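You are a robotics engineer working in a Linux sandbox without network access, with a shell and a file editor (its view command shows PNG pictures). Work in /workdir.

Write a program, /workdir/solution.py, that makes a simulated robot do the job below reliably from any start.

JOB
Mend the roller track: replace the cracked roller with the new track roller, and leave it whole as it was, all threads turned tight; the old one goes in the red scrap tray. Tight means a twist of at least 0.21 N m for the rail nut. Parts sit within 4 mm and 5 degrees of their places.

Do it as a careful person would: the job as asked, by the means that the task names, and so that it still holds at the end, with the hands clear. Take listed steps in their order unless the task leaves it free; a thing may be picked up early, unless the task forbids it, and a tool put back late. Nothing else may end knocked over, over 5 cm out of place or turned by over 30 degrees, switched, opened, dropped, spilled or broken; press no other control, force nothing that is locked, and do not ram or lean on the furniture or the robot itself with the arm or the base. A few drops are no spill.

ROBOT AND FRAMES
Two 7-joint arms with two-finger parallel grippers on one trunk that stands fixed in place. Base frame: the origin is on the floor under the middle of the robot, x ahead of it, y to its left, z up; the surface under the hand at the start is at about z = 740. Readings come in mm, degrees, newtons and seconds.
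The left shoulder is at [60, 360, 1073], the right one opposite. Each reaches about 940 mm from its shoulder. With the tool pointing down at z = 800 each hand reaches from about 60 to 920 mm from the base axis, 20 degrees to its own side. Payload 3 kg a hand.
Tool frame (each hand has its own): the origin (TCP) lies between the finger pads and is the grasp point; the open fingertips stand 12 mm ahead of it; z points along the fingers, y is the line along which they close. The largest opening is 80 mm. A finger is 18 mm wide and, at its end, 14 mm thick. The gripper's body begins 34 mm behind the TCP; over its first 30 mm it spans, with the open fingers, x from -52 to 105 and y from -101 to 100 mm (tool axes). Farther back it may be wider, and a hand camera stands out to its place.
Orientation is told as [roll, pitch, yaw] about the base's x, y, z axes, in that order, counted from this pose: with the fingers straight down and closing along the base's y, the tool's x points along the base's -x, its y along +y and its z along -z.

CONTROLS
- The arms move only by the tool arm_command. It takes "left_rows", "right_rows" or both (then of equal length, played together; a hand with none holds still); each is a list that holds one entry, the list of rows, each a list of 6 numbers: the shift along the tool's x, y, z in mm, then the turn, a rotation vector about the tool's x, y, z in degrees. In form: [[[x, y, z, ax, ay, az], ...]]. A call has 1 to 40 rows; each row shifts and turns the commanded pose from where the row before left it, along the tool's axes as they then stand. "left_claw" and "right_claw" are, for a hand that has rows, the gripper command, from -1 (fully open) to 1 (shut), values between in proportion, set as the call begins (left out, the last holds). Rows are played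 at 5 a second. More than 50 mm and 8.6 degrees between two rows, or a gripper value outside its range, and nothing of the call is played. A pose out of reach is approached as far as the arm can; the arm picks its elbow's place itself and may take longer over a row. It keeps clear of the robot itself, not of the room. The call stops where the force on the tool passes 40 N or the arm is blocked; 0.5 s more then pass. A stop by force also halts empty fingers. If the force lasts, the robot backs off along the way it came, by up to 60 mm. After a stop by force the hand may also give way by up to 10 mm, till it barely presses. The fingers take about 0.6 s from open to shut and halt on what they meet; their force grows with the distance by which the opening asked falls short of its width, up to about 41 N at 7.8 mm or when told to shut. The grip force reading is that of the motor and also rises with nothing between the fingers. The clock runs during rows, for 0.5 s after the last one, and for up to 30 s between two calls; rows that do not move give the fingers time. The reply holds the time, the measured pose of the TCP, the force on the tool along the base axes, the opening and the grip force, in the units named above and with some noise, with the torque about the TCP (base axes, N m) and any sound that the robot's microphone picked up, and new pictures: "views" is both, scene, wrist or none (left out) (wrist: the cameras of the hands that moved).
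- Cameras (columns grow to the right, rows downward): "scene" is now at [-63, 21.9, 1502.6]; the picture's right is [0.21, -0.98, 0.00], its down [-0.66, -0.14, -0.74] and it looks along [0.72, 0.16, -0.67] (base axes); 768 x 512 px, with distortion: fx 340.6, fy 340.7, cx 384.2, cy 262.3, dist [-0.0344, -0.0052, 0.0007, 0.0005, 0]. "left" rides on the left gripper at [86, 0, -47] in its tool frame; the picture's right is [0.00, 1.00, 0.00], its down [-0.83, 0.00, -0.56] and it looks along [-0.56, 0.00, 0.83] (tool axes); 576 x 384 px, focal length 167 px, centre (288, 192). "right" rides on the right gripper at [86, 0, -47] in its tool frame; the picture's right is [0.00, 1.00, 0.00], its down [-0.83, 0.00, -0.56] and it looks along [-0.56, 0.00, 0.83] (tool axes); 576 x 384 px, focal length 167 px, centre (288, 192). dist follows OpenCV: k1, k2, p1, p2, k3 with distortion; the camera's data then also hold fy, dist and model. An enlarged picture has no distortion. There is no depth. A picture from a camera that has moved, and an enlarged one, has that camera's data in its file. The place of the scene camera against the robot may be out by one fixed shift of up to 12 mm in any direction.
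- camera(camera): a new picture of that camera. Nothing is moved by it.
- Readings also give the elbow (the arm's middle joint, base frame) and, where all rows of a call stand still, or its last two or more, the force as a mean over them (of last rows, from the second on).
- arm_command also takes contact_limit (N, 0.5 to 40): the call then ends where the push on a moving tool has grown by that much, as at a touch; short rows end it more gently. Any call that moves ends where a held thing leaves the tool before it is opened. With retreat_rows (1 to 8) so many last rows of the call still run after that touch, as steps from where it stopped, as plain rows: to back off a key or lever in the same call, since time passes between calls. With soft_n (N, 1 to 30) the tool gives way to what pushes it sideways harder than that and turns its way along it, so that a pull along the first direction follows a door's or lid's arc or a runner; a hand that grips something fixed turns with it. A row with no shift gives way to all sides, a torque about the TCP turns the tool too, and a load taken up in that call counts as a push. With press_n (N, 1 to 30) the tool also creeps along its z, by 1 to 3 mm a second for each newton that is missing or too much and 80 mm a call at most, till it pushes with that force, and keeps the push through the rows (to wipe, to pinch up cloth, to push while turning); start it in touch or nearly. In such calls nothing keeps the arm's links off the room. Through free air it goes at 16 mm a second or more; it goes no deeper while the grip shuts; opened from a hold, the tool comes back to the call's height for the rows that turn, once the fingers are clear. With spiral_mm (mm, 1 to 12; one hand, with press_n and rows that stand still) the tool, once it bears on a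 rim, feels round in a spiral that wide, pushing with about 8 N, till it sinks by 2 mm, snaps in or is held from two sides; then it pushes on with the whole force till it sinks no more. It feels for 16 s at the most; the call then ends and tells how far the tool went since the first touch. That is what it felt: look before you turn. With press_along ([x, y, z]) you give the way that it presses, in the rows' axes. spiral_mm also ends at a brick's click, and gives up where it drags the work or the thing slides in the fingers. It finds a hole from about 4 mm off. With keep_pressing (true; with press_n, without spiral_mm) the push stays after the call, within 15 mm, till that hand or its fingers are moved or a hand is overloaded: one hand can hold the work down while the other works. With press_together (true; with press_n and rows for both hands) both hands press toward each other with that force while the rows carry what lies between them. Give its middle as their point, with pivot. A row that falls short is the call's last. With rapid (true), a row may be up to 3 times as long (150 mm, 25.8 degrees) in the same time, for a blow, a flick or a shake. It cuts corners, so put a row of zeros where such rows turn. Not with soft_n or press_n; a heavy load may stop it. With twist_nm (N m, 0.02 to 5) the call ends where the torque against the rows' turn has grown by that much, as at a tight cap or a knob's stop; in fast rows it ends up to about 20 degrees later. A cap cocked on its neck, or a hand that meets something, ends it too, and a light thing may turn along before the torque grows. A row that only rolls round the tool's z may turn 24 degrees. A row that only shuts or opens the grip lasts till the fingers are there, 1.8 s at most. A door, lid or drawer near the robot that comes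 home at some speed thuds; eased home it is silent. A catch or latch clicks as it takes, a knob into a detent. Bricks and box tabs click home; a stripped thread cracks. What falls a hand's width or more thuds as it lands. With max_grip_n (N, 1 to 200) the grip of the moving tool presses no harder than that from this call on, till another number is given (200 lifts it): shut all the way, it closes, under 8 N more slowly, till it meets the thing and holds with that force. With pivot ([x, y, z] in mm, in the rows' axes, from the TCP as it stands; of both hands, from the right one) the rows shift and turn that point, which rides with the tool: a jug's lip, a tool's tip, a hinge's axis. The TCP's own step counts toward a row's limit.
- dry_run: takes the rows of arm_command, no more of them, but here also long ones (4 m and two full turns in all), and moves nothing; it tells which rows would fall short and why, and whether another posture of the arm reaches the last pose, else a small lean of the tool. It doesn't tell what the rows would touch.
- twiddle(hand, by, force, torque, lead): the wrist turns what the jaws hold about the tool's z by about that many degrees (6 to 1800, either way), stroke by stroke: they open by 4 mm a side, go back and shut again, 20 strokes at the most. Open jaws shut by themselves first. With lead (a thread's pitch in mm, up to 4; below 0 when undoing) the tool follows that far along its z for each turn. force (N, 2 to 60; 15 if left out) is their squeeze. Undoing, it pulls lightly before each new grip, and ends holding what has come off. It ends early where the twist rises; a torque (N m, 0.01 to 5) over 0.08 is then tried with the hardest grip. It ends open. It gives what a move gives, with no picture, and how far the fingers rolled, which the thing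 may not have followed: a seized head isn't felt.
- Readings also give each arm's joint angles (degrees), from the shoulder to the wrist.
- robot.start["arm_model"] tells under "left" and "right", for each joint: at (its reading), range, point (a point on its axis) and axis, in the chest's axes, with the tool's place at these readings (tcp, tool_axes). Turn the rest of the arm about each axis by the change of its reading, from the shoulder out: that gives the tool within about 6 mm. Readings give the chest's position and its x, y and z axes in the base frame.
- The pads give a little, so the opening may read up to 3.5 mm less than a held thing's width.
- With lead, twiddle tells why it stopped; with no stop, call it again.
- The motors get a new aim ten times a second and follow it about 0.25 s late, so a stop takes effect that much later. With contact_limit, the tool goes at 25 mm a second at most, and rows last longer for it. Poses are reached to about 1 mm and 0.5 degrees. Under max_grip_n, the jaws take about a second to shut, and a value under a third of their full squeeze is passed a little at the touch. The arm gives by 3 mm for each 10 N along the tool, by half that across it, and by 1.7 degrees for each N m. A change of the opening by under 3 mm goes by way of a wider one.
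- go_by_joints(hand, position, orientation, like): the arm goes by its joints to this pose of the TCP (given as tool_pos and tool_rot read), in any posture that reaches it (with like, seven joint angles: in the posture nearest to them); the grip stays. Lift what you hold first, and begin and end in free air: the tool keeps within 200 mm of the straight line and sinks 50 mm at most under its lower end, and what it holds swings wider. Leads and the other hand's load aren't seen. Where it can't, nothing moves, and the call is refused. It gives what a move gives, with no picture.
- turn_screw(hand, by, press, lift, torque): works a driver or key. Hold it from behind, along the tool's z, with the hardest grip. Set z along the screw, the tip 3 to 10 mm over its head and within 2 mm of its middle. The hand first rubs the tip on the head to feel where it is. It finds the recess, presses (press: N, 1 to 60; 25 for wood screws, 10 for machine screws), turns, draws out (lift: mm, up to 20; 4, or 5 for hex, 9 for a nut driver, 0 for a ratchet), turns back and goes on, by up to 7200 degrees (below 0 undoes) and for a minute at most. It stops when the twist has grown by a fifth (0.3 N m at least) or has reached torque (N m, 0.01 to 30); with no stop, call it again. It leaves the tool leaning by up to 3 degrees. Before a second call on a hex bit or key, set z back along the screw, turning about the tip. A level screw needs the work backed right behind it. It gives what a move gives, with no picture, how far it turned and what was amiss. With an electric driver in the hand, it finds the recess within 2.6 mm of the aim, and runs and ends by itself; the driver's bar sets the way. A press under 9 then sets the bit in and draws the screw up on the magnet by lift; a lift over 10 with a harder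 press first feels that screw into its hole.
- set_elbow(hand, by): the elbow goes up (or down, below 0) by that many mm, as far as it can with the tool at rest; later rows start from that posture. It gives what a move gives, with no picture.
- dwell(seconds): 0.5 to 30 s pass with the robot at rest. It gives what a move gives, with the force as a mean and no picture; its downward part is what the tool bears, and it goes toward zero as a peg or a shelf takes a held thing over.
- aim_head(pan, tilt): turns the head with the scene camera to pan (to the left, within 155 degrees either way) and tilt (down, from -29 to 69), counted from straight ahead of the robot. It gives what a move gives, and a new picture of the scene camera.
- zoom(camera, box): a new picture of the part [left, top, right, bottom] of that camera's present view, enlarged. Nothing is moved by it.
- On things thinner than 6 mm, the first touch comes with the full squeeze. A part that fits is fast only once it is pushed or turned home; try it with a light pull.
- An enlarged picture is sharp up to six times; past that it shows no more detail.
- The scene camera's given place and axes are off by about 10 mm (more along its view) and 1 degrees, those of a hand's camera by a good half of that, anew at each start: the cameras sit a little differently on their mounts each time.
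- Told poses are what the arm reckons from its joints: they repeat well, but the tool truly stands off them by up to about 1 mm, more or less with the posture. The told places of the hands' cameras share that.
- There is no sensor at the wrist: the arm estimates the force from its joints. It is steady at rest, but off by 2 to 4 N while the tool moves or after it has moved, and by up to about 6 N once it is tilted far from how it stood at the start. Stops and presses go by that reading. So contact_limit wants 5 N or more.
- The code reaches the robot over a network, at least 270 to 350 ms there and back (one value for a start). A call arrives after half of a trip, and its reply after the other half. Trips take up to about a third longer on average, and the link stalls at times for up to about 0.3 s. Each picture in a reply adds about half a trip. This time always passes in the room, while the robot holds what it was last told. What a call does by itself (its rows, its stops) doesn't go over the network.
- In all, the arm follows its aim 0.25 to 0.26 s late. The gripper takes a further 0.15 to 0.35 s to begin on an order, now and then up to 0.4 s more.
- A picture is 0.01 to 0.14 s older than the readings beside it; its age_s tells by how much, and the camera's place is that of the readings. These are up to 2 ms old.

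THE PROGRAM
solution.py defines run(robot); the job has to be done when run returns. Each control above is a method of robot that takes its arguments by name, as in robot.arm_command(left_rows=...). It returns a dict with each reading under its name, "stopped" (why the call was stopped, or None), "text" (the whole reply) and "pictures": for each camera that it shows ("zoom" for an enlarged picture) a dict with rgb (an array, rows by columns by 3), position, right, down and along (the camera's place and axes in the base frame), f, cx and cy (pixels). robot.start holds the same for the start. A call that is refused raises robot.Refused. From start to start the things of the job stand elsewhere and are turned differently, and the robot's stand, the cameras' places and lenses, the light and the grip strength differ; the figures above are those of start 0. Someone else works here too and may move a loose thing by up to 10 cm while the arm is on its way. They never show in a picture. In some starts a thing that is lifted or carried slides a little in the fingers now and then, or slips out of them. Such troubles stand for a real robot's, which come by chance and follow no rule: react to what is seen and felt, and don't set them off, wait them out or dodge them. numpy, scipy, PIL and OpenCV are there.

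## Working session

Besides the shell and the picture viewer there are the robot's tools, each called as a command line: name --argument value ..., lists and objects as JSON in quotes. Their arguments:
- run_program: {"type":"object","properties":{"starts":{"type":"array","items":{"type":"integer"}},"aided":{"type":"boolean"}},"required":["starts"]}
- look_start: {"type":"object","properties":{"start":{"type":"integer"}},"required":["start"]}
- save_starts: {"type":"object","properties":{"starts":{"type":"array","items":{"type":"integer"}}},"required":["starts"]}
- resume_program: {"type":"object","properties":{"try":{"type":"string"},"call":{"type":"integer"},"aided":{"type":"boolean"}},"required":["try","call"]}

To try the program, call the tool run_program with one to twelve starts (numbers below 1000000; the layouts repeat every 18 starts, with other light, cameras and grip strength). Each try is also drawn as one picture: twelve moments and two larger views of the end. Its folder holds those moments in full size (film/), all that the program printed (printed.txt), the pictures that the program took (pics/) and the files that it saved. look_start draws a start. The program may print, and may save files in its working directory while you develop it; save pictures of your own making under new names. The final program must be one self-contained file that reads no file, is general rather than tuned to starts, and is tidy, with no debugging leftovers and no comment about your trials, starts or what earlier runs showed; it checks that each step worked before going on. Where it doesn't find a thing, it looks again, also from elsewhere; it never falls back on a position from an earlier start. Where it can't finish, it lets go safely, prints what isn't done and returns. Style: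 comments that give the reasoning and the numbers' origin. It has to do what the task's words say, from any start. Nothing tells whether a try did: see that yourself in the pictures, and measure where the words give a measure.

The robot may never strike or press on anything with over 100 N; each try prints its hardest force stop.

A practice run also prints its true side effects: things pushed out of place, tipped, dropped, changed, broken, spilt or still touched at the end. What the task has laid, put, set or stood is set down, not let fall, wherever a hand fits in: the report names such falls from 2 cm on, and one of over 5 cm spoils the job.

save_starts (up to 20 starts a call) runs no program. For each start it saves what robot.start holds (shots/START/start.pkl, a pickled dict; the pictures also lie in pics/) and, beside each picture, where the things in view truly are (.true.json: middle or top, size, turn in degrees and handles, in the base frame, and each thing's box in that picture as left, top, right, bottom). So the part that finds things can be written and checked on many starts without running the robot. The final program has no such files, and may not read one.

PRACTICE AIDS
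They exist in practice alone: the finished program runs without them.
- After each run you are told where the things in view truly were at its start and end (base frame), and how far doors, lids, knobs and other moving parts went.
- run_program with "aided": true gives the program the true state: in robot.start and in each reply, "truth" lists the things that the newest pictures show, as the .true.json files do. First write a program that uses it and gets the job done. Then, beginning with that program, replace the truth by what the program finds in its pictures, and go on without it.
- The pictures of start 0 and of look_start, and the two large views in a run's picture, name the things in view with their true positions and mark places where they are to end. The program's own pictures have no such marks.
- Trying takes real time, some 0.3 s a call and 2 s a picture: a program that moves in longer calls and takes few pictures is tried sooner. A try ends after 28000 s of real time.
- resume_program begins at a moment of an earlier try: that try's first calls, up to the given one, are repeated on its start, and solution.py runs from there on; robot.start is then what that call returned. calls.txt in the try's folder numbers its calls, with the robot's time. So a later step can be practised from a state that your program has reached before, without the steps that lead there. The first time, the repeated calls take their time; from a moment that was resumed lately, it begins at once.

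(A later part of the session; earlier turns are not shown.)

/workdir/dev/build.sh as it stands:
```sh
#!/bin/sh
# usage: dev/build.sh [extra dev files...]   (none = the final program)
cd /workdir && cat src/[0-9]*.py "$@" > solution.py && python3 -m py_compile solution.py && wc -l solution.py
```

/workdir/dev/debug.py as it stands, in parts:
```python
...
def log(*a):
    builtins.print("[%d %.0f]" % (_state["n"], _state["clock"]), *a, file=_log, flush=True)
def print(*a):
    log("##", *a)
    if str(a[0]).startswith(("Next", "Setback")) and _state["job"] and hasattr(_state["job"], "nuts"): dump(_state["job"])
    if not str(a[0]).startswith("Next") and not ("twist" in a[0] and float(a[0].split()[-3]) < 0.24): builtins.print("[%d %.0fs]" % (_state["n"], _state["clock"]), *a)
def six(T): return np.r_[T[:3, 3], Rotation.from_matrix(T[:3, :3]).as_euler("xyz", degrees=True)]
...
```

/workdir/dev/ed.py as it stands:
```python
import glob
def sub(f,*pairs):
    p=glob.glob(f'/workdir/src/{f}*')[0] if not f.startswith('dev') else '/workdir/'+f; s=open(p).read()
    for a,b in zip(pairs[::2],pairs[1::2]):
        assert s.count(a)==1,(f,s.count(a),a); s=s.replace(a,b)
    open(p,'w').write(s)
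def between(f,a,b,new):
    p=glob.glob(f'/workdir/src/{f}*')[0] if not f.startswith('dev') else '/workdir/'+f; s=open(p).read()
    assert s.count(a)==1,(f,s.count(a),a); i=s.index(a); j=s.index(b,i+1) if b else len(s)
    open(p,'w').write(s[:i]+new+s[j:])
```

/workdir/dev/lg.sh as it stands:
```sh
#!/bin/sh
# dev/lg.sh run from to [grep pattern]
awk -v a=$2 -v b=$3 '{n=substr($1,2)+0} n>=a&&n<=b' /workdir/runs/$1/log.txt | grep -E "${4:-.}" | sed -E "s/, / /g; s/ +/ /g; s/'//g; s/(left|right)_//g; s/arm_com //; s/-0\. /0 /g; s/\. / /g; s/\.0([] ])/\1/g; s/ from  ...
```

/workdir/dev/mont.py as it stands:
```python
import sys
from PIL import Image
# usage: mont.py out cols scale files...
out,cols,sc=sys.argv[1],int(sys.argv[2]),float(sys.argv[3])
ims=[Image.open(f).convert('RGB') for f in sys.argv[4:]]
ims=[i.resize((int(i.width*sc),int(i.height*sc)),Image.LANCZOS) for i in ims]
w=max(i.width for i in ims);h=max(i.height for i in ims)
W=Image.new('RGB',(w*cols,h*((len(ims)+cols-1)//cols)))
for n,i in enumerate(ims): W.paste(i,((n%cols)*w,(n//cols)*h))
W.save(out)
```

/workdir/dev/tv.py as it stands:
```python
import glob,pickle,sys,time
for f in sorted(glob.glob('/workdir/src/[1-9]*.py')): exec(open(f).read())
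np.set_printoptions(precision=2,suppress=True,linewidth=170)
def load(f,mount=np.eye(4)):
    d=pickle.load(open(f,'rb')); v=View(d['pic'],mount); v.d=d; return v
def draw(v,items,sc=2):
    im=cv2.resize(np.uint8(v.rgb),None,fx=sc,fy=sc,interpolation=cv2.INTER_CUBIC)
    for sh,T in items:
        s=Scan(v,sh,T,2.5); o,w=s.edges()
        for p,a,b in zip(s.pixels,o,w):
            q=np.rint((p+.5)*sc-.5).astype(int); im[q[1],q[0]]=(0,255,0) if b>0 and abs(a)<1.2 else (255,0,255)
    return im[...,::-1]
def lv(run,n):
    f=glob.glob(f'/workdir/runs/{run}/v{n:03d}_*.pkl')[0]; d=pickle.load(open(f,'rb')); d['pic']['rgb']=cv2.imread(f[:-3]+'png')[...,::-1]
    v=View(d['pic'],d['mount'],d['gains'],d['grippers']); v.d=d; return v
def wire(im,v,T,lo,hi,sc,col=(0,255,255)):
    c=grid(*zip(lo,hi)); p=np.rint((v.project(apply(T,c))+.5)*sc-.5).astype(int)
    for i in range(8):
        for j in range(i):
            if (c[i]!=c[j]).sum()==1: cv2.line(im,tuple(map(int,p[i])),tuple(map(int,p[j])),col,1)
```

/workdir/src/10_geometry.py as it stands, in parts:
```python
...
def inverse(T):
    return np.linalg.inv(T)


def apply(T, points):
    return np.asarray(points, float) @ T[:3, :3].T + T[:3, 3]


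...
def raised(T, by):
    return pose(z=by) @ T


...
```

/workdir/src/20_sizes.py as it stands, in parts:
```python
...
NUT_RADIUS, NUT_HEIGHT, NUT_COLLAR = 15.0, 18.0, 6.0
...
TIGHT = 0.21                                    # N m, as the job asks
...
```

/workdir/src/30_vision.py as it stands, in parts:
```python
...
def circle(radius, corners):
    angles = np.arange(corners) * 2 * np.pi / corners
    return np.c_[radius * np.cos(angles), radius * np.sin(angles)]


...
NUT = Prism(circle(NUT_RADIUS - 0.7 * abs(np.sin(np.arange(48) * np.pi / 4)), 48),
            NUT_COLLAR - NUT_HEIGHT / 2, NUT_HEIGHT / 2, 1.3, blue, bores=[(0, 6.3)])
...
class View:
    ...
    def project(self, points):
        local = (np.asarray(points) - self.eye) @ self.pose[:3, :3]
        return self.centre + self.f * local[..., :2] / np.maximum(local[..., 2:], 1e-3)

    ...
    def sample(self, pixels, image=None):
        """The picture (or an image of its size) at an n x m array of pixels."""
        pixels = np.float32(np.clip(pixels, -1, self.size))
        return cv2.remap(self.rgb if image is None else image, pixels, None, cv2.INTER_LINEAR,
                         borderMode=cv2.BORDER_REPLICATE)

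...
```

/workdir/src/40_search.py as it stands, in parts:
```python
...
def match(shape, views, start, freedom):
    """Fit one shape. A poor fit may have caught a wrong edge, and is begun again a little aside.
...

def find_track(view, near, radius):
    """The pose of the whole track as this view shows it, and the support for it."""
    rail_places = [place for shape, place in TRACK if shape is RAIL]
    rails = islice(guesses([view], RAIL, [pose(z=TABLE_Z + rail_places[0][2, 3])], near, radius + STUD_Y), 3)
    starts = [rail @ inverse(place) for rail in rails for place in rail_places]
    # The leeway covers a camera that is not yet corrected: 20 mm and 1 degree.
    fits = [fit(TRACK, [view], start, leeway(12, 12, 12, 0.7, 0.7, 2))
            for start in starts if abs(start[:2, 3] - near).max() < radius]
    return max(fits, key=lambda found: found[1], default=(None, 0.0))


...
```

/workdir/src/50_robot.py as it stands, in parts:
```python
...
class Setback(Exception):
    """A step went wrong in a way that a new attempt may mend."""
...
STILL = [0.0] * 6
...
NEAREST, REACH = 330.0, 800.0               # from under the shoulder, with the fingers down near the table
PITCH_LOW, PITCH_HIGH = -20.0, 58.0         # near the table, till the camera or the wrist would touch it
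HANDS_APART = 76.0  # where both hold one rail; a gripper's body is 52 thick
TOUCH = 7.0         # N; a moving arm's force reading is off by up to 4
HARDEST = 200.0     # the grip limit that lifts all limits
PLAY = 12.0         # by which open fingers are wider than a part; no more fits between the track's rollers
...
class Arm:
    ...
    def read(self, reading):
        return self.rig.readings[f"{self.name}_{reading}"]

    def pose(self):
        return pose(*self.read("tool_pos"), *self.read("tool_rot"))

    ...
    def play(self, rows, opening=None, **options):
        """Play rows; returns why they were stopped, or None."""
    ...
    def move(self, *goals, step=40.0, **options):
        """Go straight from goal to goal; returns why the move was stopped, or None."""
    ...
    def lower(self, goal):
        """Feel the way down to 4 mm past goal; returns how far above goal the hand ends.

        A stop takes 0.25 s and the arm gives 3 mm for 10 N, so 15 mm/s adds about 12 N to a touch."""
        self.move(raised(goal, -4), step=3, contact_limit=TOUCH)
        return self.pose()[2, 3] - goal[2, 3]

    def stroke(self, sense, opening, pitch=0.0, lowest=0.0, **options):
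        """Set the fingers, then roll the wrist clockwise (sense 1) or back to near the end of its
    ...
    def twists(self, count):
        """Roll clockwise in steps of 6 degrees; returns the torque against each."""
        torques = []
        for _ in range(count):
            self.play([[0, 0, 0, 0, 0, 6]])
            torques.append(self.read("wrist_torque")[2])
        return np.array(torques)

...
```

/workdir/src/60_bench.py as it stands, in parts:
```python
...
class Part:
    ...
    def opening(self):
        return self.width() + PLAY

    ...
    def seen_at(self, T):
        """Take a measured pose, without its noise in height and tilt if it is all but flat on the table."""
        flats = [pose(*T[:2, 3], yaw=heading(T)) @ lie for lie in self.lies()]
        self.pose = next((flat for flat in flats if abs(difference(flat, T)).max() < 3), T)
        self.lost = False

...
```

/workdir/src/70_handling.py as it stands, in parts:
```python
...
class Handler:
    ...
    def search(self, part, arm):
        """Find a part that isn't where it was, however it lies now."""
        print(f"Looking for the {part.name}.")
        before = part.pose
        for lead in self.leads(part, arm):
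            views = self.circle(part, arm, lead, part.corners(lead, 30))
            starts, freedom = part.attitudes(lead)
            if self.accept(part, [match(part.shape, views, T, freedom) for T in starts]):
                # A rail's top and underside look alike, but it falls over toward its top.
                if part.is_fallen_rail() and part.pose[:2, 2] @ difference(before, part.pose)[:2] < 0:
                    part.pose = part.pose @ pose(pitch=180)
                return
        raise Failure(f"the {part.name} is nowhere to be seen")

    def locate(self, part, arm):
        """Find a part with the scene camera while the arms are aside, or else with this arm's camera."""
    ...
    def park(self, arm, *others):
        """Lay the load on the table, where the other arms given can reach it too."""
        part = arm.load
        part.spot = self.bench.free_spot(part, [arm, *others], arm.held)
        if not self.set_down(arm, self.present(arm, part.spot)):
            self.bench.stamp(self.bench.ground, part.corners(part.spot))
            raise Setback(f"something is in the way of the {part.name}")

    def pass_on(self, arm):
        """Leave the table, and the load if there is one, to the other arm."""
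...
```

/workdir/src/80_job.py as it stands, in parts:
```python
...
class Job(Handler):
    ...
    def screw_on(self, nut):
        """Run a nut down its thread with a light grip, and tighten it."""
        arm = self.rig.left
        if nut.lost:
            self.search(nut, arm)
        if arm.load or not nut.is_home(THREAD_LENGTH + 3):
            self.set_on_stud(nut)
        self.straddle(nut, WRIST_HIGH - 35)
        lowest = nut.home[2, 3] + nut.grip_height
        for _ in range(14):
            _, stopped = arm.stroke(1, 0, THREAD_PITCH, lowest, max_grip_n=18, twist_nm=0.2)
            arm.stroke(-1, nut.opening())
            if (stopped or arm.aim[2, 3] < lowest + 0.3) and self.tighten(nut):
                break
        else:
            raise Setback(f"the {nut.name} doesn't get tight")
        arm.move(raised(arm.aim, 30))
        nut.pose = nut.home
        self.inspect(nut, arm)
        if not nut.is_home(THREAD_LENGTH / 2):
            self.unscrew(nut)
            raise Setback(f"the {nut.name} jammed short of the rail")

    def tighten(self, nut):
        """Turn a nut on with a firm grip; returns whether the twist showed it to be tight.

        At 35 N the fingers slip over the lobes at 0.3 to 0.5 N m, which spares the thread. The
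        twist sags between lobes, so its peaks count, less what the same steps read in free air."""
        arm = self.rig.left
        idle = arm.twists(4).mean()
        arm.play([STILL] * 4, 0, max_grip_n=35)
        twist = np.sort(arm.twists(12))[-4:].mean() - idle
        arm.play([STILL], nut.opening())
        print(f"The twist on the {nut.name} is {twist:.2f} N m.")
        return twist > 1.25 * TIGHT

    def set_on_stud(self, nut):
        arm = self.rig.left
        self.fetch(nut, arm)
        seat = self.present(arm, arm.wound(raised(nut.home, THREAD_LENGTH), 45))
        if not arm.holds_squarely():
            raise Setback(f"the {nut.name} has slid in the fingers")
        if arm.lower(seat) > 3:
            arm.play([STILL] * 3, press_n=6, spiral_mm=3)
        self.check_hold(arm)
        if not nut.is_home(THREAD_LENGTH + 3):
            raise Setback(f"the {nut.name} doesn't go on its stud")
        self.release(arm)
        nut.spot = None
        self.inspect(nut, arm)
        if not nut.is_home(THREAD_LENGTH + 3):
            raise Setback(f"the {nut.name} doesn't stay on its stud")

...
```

```bash
cd /workdir && cat > dev/tw.py <<'E'
import re,glob,sys,numpy as np
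np.set_printoptions(precision=2,suppress=True,linewidth=200)
free=[]
for f in sorted(glob.glob(sys.argv[1]+'/log.txt')):
    L=open(f).read().split('\n')
    for i,l in enumerate(L):
        if 'The twist on' in l:
            t=np.array([float(re.search(r' tz (\S+)',x).group(1)) for x in L[i-18:i-1]])
            v=float(l.split()[-3])
            if v>0.22: print(f[5:16],l.split()[0],v,(t[:4]*100).astype(int),(t[5:]*100).astype(int),'mean %.2f'%(t[5:].mean()-t[:4].mean()))
            else: free.append(t)
free=np.array(free); print(len(free),free.mean(0),free[:,5:].std(1).mean(),(free[:,5:].mean(1)-free[:,:4].mean(1)).std(),free[:,5:].mean(1).std())
E
python3 dev/tw.py 'runs/02[24]*'; grep -h -i "twiddle" runs/0*/log.txt runs/0*/printed.txt 2>/dev/null | cut -c1-330 | awk 'NR%6==0' | head -20
```

```text
022_start19 [312 0.44 [-6 -8 -2 -4] [ 15  12 -14  19  38  41  31  19  18  -9  46  33] mean 0.26
022_start19 [390 0.63 [-21 -15 -14  -7] [39 45 64 24 22 14  3 48 28 -7  4 -4] mean 0.38
022_start20 [296 0.66 [ 1 -6 -1 -3] [ 9 17 30 50 49 79 51 40 39  9 40 74] mean 0.43
022_start20 [379 0.4 [-13 -12  -7  -8] [  3  -5  -9   4 -14  -3 -19  -1  17   7  52  45] mean 0.16
022_start24 [318 0.55 [  2 -10  -2  -6] [38 43 59 28 12 15 -5 61 41 15 10  4] mean 0.31
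022_start24 [396 0.23 [-12 -15 -12 -24] [-27 -37 -17 -21  -6  -6   9   3   4   8  -1   7] mean 0.09
022_start24 [416 0.62 [-11 -10 -20  -2] [ 7  0 31 28 37 67 49 41 18 10 50 27] mean 0.41
022_start25 [310 0.44 [-5  1 19 -4] [17 22 -1  1 53 44 39 49 25  9 12 35] mean 0.23
022_start25 [406 0.48 [ 2 -4  0  3] [38 24 22 -4 47 39 51 28 26 22 16 56] mean 0.30
022_start26 [318 0.47 [-3 -8  4  6] [26 11  2  9 56 51 39 28 14 14 40 30] mean 0.27
022_start26 [434 0.57 [-12  -2  -7 -16] [43 28 18 12  4 50 45 45 21  2 -6 53] mean 0.35
022_start30 [321 0.39 [ 2 -7 -9 -4] [ 6 15 38 43  6  8  0 24 19 10 32 -1] mean 0.21
022_start30 [437 0.39 [ 22   1 -13  -6] [  7  28  44  11  43  34  27   4  39   8  18 -13] mean 0.20
022_start32 [315 0.47 [-2  6 -2 -2] [17 16 19 19 52 57 21 27 28  7 46 34] mean 0.29
022_start32 [375 0.45 [ 0 -6 -1 -3] [  0  -5 -11 -13  11  19   6  35  50  53  30  18] mean 0.19
022_start34 [294 0.52 [ 0  7 -3 -7] [19 31 47 50 36 67 42 40 32 16 28 39] mean 0.38
022_start34 [371 0.33 [ 0  6  3 -7] [ 1  8  7  0  2  5 14 23 40  4 32 39] mean 0.14
024_start21 [343 0.29 [-16 -13   0  -5] [ -8  -9   3  10   5  11  11  17  31  15  18 -13] mean 0.16
024_start21 [438 0.36 [-17 -32 -21  -9] [ -4 -19   1  -5  -6   1   2  -2  12  17  19  18] mean 0.23
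024_start22 [318 0.41 [ 6 -3 -4  3] [10  8 21 32 20  6 23 45 46 42 30 20] mean 0.25
024_start22 [397 0.52 [ 8 -2 -2 -8] [20 30  2 44 28 67 54 38 17 19 23 40] mean 0.33
024_start23 [377 0.62 [ -2 -18  -3  -2] [21 14 18 -6 32 49 47 72 55 41 20  2] mean 0.37
024_start23 [493 0.55 [ 13  -4  -4 -10] [26  6 42 50 56 61 40 21 20 28 48 15] mean 0.36
024_start27 [286 0.39 [ 10   2   4 -11] [ 7 -4  2 -2  2  3 15 20  7 35 53 52] mean 0.15
024_start27 [364 0.56 [ 4  8 -6  3] [ 6  7  3 -1  8 11 28 19 49 63 72 51] mean 0.24
024_start28 [345 0.51 [14  5  8  8] [51 49 41  5 47 61 61 37 25 23 42 66] mean 0.34
024_start28 [425 0.46 [ 9 11 11 -5] [23 27 36  6 43 46 51 56 56 43 28 20] mean 0.30
024_start29 [355 0.43 [12 18 16 17] [21 36 50 55 51 63 48 28 27 49 64 47] mean 0.29
024_start29 [453 0.43 [ 6 12 17 12] [17 56 64 50 48 31 33  3 45 20 30 23] mean 0.23
024_start31 [308 0.45 [13  1  9 23] [33  0 30 82 43 17 25 19 19 65 25 35] mean 0.21
024_start31 [386 0.3 [ 6 -4  6 14] [ 1  1  0 10  4 20 -3 -4 12 21 45 54] mean 0.08
024_start33 [322 0.53 [ -5 -19 -18  -7] [12 16 -3 26 31 45 50 15 -1 15 38 28] mean 0.35
024_start33 [402 0.55 [-1 -9 -5 -7] [ 32  20  -4 -10  40  53  51  28  32  18  12  55] mean 0.33
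024_start35 [415 0.26 [  1 -12 -10   3] [ 8 13 -3 17  9  6 -3  8 28  6  9 28] mean 0.15
024_start35 [597 0.23 [-13  -1   2  14] [-3  9 17  7 14 18  8 26 20 12  7 28] mean 0.13
024_start36 [305 0.57 [ -9 -12  -9  -1] [18  4 28 33 46 48 26 27 24  2 54 50] mean 0.38
024_start36 [384 0.32 [-16 -17  -5  -5] [-1 -6 -8 -5  0  1  1  6 -8 18 35 27] mean 0.16
101 [0.04 0.03 0.04 0.04 0.03 0.03 0.03 0.04 0.03 0.03 0.04 0.03 0.02 0.03 0.05 0.06 0.05] 0.07766868474860397 0.05515054912870777 0.07191075980434745
```

```bash
cd /workdir && for r in 31 35; do n=$(grep -m1 "stops so far" runs/024_start$r/log.txt | sed -E 's/^\[([0-9]+).*/\1/'); W=260 dev/lg.sh 024_start$r $((n-4)) $((n+1)); echo; done; W=260 dev/lg.sh 024_start23 246 251
```

```text
[107 355] l {rows: 23} [444.7 370.3 794.8] [-0.3 -0.3 89.8] [0.2 -1.8 -3.2] 21.8 44.6 tz 0.14 j7 73.7 
[108 357] l dwell {seconds: 0.5} [444.8 371.4 795.1] [-0.3 -0.3 89.8] [0.5 -1.7 -3.6] 21.8 45.6 tz 0.3 j7 73.6
[109 357] match guide rail [v109_left] 0.77 [445 372.1 782.6 -0.3 -0.4 89.8] TRUE [445 372 783] yaw 0 tilt 1
[109 357] held left rail [ 0.6 -12.5 -0.1]
[110 358] l {rows: 1} [443.9 370 794.9] [0.2 0.2 90.3] [0.3 -0.1 -3.5] 21.8 45 tz 0.15 j7 73.2 
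[111 361] l {rows: 9 cl: 7.0} [444 369.8 772.4] [0.1 0.1 90.3] [0.4 -0.3 -0.8] 21.8 45.2 tz 0.31 j7 68.9  stops so far: 1 the hardest at 40 N STOP9 the force on the tool passed its limit at 40 N (the readings are from after the stop); the commanded pose is now
[112 363] l {rows: 1 claw: 0.16} [444.1 369.8 772.4] [0.1 0.2 90.3] [1.9 -0.5 -1.4] 34 0 tz 0.22 j7 68.8  stops so far: 1 the hardest at 40 N

[150 462] l {rows: 9} [377.2 362.6 792.8] [-0.1 -0.1 0.1] [-0.7 -1.2 -1.8] 21.9 39.2 tz 0.11 j7 3.1 
[151 463] l dwell {seconds: 0.5} [377.2 362.6 792.7] [-0.1 -0.1 0.1] [-0.8 -1.2 -1.9] 21.9 39.5 tz 0.1 j7 3.1
[152 463] held left rail [ 94.2 -10.4 -0.1]
[153 465] l {rows: 1} [376.3 362.4 793.2] [-0.1 0.3 -0.4] [0.2 -0.4 -2.7] 21.9 39.9 tz 0.06 j7 2.6 
[154 468] l {rows: 9 cl: 7.0} [375.9 362.5 770.6] [0 -0.6 -0.4] [-0.9 0.9 -1.5] 22.1 39.8 tz 0.06 j7 4.1  stops so far: 1 the hardest at 40 N STOP9 the force on the tool passed its limit at 40 N (the readings are from after the stop); the commanded pose is now
[155 469] l {rows: 1 claw: 0.15} [376 362.4 770.4] [0 -0.6 -0.4] [0.1 1.1 0.1] 33.9 0.1 tz 0.08 j7 4.2  stops so far: 1 the hardest at 40 N

[246 678] l {rows: 2} [769.8 469.6 799.4] [-0.2 0 -30.2] [-2 0.2 1.9] 41.9 0 tz 0.1 j7 -29.7 
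[247 681] l {rows: 12 cl: 9.0} [769.8 469.1 755] [-0.2 0 -30.2] [-0.1 -0.6 2.4] 41.9 0 tz 0.07 j7 -29.5 
[248 683] l {rows: 4 max_grip_n: 200 claw: 1.0} [769.8 469.1 755] [-0.2 0 -30.2] [-0.1 -0.6 1.4] 28.6 38.9 tz 0.1 j7 -29.5 
[249 690] l {rows: 32 cl: 14.0} [769.7 470 882.6] [-0.2 0 -30.2] [-1.2 -0.5 -1.1] 0 30.4 tz -0.05 j7 -30.4  heard: thud
[249 690] ## Setback: the left nut has left the fingers.
[249 690] ## Looking for the left nut.
[250 692] l {rows: 14} [769.7 469.9 882.4] [-0.2 0 -30.2] [-1.2 -0.9 -0.6] 0 30.5 tz -0.05 j7 -30.4  STOP1 the held thing left the tool; the commanded pose is now the measured one
[250 692] ## Setback: the left arm was stopped on its way.
[250 692] ## Looking for the left nut.
[251 695] l {rows: 14} [750.7 422.9 970.2] [-0.2 0 65.1] [0 0.4 1.4] 0 30.1 tz 0.09 j7 61.1 
```

```bash
cd /workdir; r=runs/024_start35; python3 dev/mont.py dev/m0.png 3 0.8 $r/v286_left.png $r/v288_left.png $r/v292_left.png $r/v369_left.png $r/v371_left.png $r/v375_left.png $r/v324_left.png $r/v326_left.png $r/v328_left.png $r/v381_left.png $r/v351_left.png $r/v298_left.png; for x in "22 190 206" "23 191 207" "29 206 222"; do set -- $x; grep "part left rail" runs/024_start$1/log.txt | cut -c1-160;  W=170 dev/lg.sh 024_start$1 $2 $3 "match" | sed -n '1p;$p'; done
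```

```text
[27 55] part left rail [689.5 214.3 810.    0.    0.   -0.1] [489. 407. 760.   0.   0. -90.]
[190 525] match guide rail [v190_left] 0.61 [486.3 428.3 760.8 0.2 0.3 -90 ] TRUE [487 505 760] yaw 180 tilt 0
[206 570] match guide rail [v206_left] 1.00 [486.5 504.3 760.5 0 0.3 90 ] TRUE [487 505 760] yaw 180 tilt 0
[27 57] part left rail [740.2 265.2 810.    0.    0.   -0. ] [543. 461. 760.   0.   0. -90.]
[191 534] match track roller [v191_left] 0.94 [703.4 148.9 785 0.1 0.2 -90 ] TRUE [703 149 785] yaw -90 tilt 0
[207 583] match guide rail [v207_left] 1.00 [512.7 520.3 760.7 0 0.3 -87.6] TRUE [513 519 760] yaw -178 tilt 0
[27 53] part left rail [689.6 314.3 810.    0.    0.    0. ] [543. 668. 760.   0.   0.   0.]
[208 561] match guide rail [v208_left] 0.37 [548 693.8 761.5 0.1 -0.4 0.9] TRUE [594 696 760] yaw -89 tilt 0
[222 611] match guide rail [v222_left] 1.00 [593.6 695.1 760.5 0 0.4 1 ] TRUE [594 696 760] yaw -89 tilt 0
```

View /workdir/dev/m0.png

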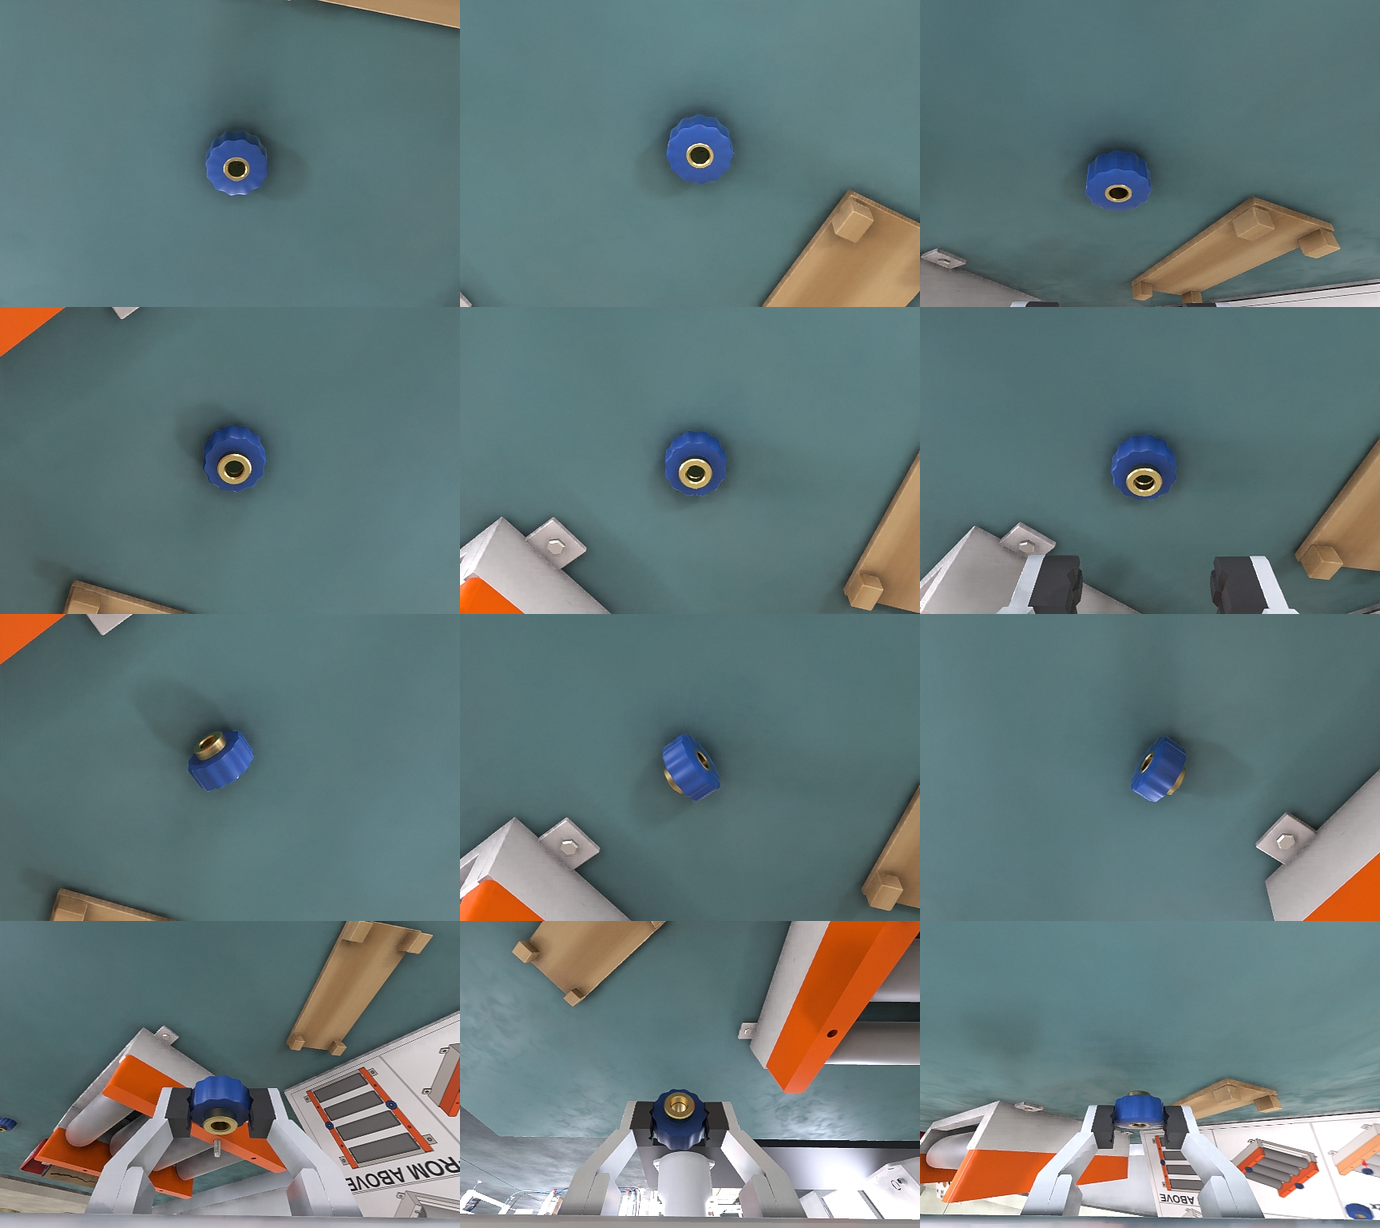

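```bash
cd /workdir && cat > dev/t2.py <<'E'
exec(open('dev/off.py').read())
import re
for f in sorted(glob.glob('runs/02[2-9]*/log.txt')):
    run=f.split('/')[1]; best={}
    for l in open(f):
        m=re.match(r"\[(\d+) \d+\]\s+match rail nut \[(.*?)\] (\S+) \[(.*?)\] from.*tilt (\S+)",l)
        if m and m[2].count(',')==2:
            if float(m[3])>best.get(m[2],(0,))[0]: best[m[2]]=(float(m[3]),[float(x) for x in m[4].split()],m[5])
    for k,(s,p,tilt) in best.items():
        views=[lv(run,int(x)) for x in re.findall(r'v(\d+)',k)]
        if views[0].f<200: continue
        T=pose(*p); out=[]
        for r in (6.5,7,7.5):
          o=[]
          for view in views:
            e=apply(inverse(T),view.eye); side=np.sign(e[2]-3)
            rim=apply(T,np.c_[circle(r,16),np.full(16,3+side*12)])
            c=view.sample(view.project(rim)[None])[0]
            o.append(side*(c[:,0]>c[:,2]).mean())
          out.append(np.array(o))
        print(run,k[2:6],s,np.array(p),'true tilt',tilt,*out)
E
python3 dev/t2.py
```

```text
024_start23 259_ 0.84 [769.  469.6 748.9  -2.   -0.3 -15.5] true tilt 0 [0.38 0.38 0.25] [0.31 0.38 0.19] [0.25 0.25 0.12]
024_start28 095_ 0.87 [587.9 -76.4 748.1   0.6   1.8 -16.4] true tilt 0 [0.38 0.38 0.25] [0.38 0.31 0.25] [0.25 0.25 0.12]
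024_start35 099_ 0.73 [ 556.1  -62.6  749.  -179.8   -0.5  -10. ] true tilt 180 [-1. -1. -1.] [-1. -1. -1.] [-0.75 -0.69 -1.  ]
024_start35 286_ 0.9 [ 499.3  463.2  754.5  179.4   -0.6 -144.6] true tilt 0 [-0.38 -0.44 -0.38] [-0.31 -0.31 -0.38] [-0.25 -0.31 -0.25]
024_start35 324_ 0.74 [519.6 376.2 754.1  91.2 -13.   -0.9] true tilt 90 [ 0.56 -0.   -0.  ] [ 0.44 -0.   -0.  ] [ 0.44 -0.   -0.  ]
024_start35 369_ 0.72 [526.8 379.6 742.9  -1.   -0.2   5.5] true tilt 180 [1. 1. 1.] [1. 1. 1.] [0.75 0.69 0.69]
```

```bash
cd /workdir && cat > dev/e1.py <<'E'
exec(open('dev/ed.py').read())
sub('40','''def find_track(view''','''def collar_on_top(views, T):
    """Whether a nut fitted at T is really the other way up; its blue knob is alike both ways.

    Brass, which is more red than blue, fills the collar's rim where there is one, and a third
    of that ring on the other face."""
    vote = 0.0
    for view in views:
        face = np.sign(apply(inverse(T), view.eye)[2] - NUT_COLLAR / 2)
        rim = np.c_[circle(6.5, 16), np.full(16, (NUT_COLLAR + face * (NUT_HEIGHT + NUT_COLLAR)) / 2)]
        colours = view.sample(view.project(apply(T, rim))[None])[0]
        vote += face * ((colours[:, 0] > colours[:, 2]).mean() - 0.6)
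    return vote > 0


def find_track(view''')
sub('50','''PITCH_LOW, PITCH_HIGH = -20.0, 58.0 ''','''PITCH_LOW, PITCH_HIGH = -20.0, 50.0 ''',
'''        A stop takes 0.25 s and the arm gives 3 mm for 10 N, so 15 mm/s adds about 12 N to a touch."""
        self.move(raised(goal, -4), step=3, contact_limit=TOUCH)
''','''        A stop takes 0.25 s and the arm gives 3 mm for 10 N, so 15 mm/s adds about 12 N to a touch.
        Where the touch is due, the hand goes at a third of that."""
        heights = [z for z in range(3, -4, -1) if goal[2, 3] + z < self.aim[2, 3]] + [-4]
        self.move(*[raised(goal, z) for z in heights], step=3, contact_limit=TOUCH)
''')
sub('70','''                    part.pose = part.pose @ pose(pitch=180)
                return
''','''                    part.pose = part.pose @ pose(pitch=180)
                if part.shape is NUT and collar_on_top(views, part.pose):
                    part.seen_at(part.pose @ pose(z=NUT_COLLAR, roll=180))
                return
''','''            raise Setback(f"something is in the way of the {part.name}")
''','''            raise Setback(f"something is in the way of the {part.name}")
        part.lost = part.shape is NUT and part.tilt() > 10       # it has yet to settle on a face
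''')
sub('80','''        else:
            raise Setback(f"the {nut.name} doesn't get tight")
''','''        else:
            nut.lost = True
            raise Setback(f"the {nut.name} doesn't get tight")
''')
between('80','        At 35 N the fingers slip','    def set_on_stud','''        At 35 N the fingers slip over the lobes at 0.3 to 0.5 N m, which spares the thread. The
        twist sags between lobes, so its peaks count, less what the same steps read in free air
        and less the peaks of the noise. The weaker of two rounds has to be enough."""
        arm, twist = self.rig.left, np.inf
        idle = arm.twists(6).mean()
        arm.play([STILL] * 4, 0, max_grip_n=35)
        for _ in range(2):
            if twist > TIGHT:
                twist = min(twist, np.sort(arm.twists(10))[-3:].mean() - idle - TWIST_NOISE)
        arm.play([STILL], nut.opening())
        if twist > TIGHT:
            print(f"The {nut.name} holds against {twist:.2f} N m.")
        return twist > TIGHT

''')
sub('50','''HARDEST = 200.0 ''','''TWIST_NOISE = 0.09  # N m; by so much the highest three of ten torque readings lie above their mean
HARDEST = 200.0 ''')
sub('dev/debug.py','''if not str(a[0]).startswith("Next") and not ("twist" in a[0] and float(a[0].split()[-3]) < 0.24):''','''if not str(a[0]).startswith("Next"):''')
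E
python3 dev/e1.py; W=200 dev/lg.sh 024_start35 88 156 "##|held|STOP" | cut -c1-200; W=200 dev/lg.sh 024_start35 95 104 "match" | sort -k7 | tail -2;  W=200 dev/lg.sh 024_start35 137 146 "match" | tail -3; W=200 dev/lg.sh 024_start29 149 165 "match|STOP" | sed -n '1p;$p';  W=200 dev/lg.sh 024_start21 203 218 "match|STOP" | sed -n '1p;$p'
```

```text
[90 273] held right nut [ -2.7 -10.3 2.7]
[91 278] l {rows: 26} [483 -122.6 814.4] [0 -1.9 10.2] [-0.5 0.1 -0.1] 0 29.8 tz 0.06 j7 73.1  STOP20 the held thing left the tool; the commanded pose is now the measured one
[91 278] ## Setback: the right nut has left the fingers.
[91 278] ## Looking for the right nut.
[113 352] held right nut [ 1.7 -12.5 -27.8]
[116 362] held right nut [ 1.4 -13.1 -32.7]
[120 370] ## Next: take off the left rail.
[128 392] held left rail [ 1.2 -11.5 0.4]
[129 396] l {rows: 19} [507.4 347 810] [0.1 0 0.1] [0.1 1.8 0.5] 0 31 tz 0.21 j7 7  STOP15 the held thing left the tool; the commanded pose is now the measured one
[129 396] ## Setback: the left rail has left the fingers.
[129 396] ## Looking for the left rail.
[149 459] held left rail [ 94.2 -10.4 -0.1]
[152 463] held left rail [ 94.2 -10.4 -0.1]
[156 471] ## Next: take off the right rail.
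[103 306] match rail nut [v099_left v101_left v103_left] 0.72 [556.1 -62.7 749 179 -0.1 139.8] TRUE [556 -63 749] yaw -130 tilt 180
[103 306] match rail nut [v099_left v101_left v103_left] 0.73 [ 556.1 -62.6 749 -179.8 -0.5 -10 ] TRUE [556 -63 749] yaw -130 tilt 180
[141 442] match guide rail [v137_left v139_left v141_left] 0.95 [563.6 314.9 759.9 0.3 0 1 ] TRUE [564 315 760] yaw -89 tilt 0
[143 447] match guide rail [v143_left] 1.00 [563.8 314.6 759.6 0 0.2 1.1] TRUE [564 315 760] yaw -89 tilt 0
[155 434] match cracked roller [v151_right v153_right v155_right] 0.91 [429.9 118.8 762.6 0 0.3 -89.7] TRUE [430 120 765] yaw -90 tilt 6
[163 457] match cracked roller [v163_right] 0.90 [429.5 118.2 765.2 0 0.2 -89.9] TRUE [430 120 765] yaw -90 tilt 6
[209 565] match guide rail [v205_left v207_left v209_left] 0.47 [568.3 613.9 739.3 20.6 -0.3 2.6] TRUE [569 619 751] yaw 103 tilt 90
[217 602] match guide rail [v217_left] 1.00 [ 565 618.4 752.3 90 -0.2 -177.3] TRUE [569 619 751] yaw 103 tilt 90
```

```bash
cd /workdir && W=200 dev/lg.sh 024_start21 218 262 "match guide" | tail -2; dev/build.sh dev/debug.py
```

```text
[256 723] match guide rail [v256_left] 0.79 [417 -34 888 -0.3 0.4 -0.2] TRUE [417 -34 888] yaw -90 tilt 180
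[259 732] match guide rail [v259_left] 0.81 [689.4 265.8 890.4 0.1 0 0.1] TRUE [690 266 890] yaw -90 tilt 179
1648 solution.py
```

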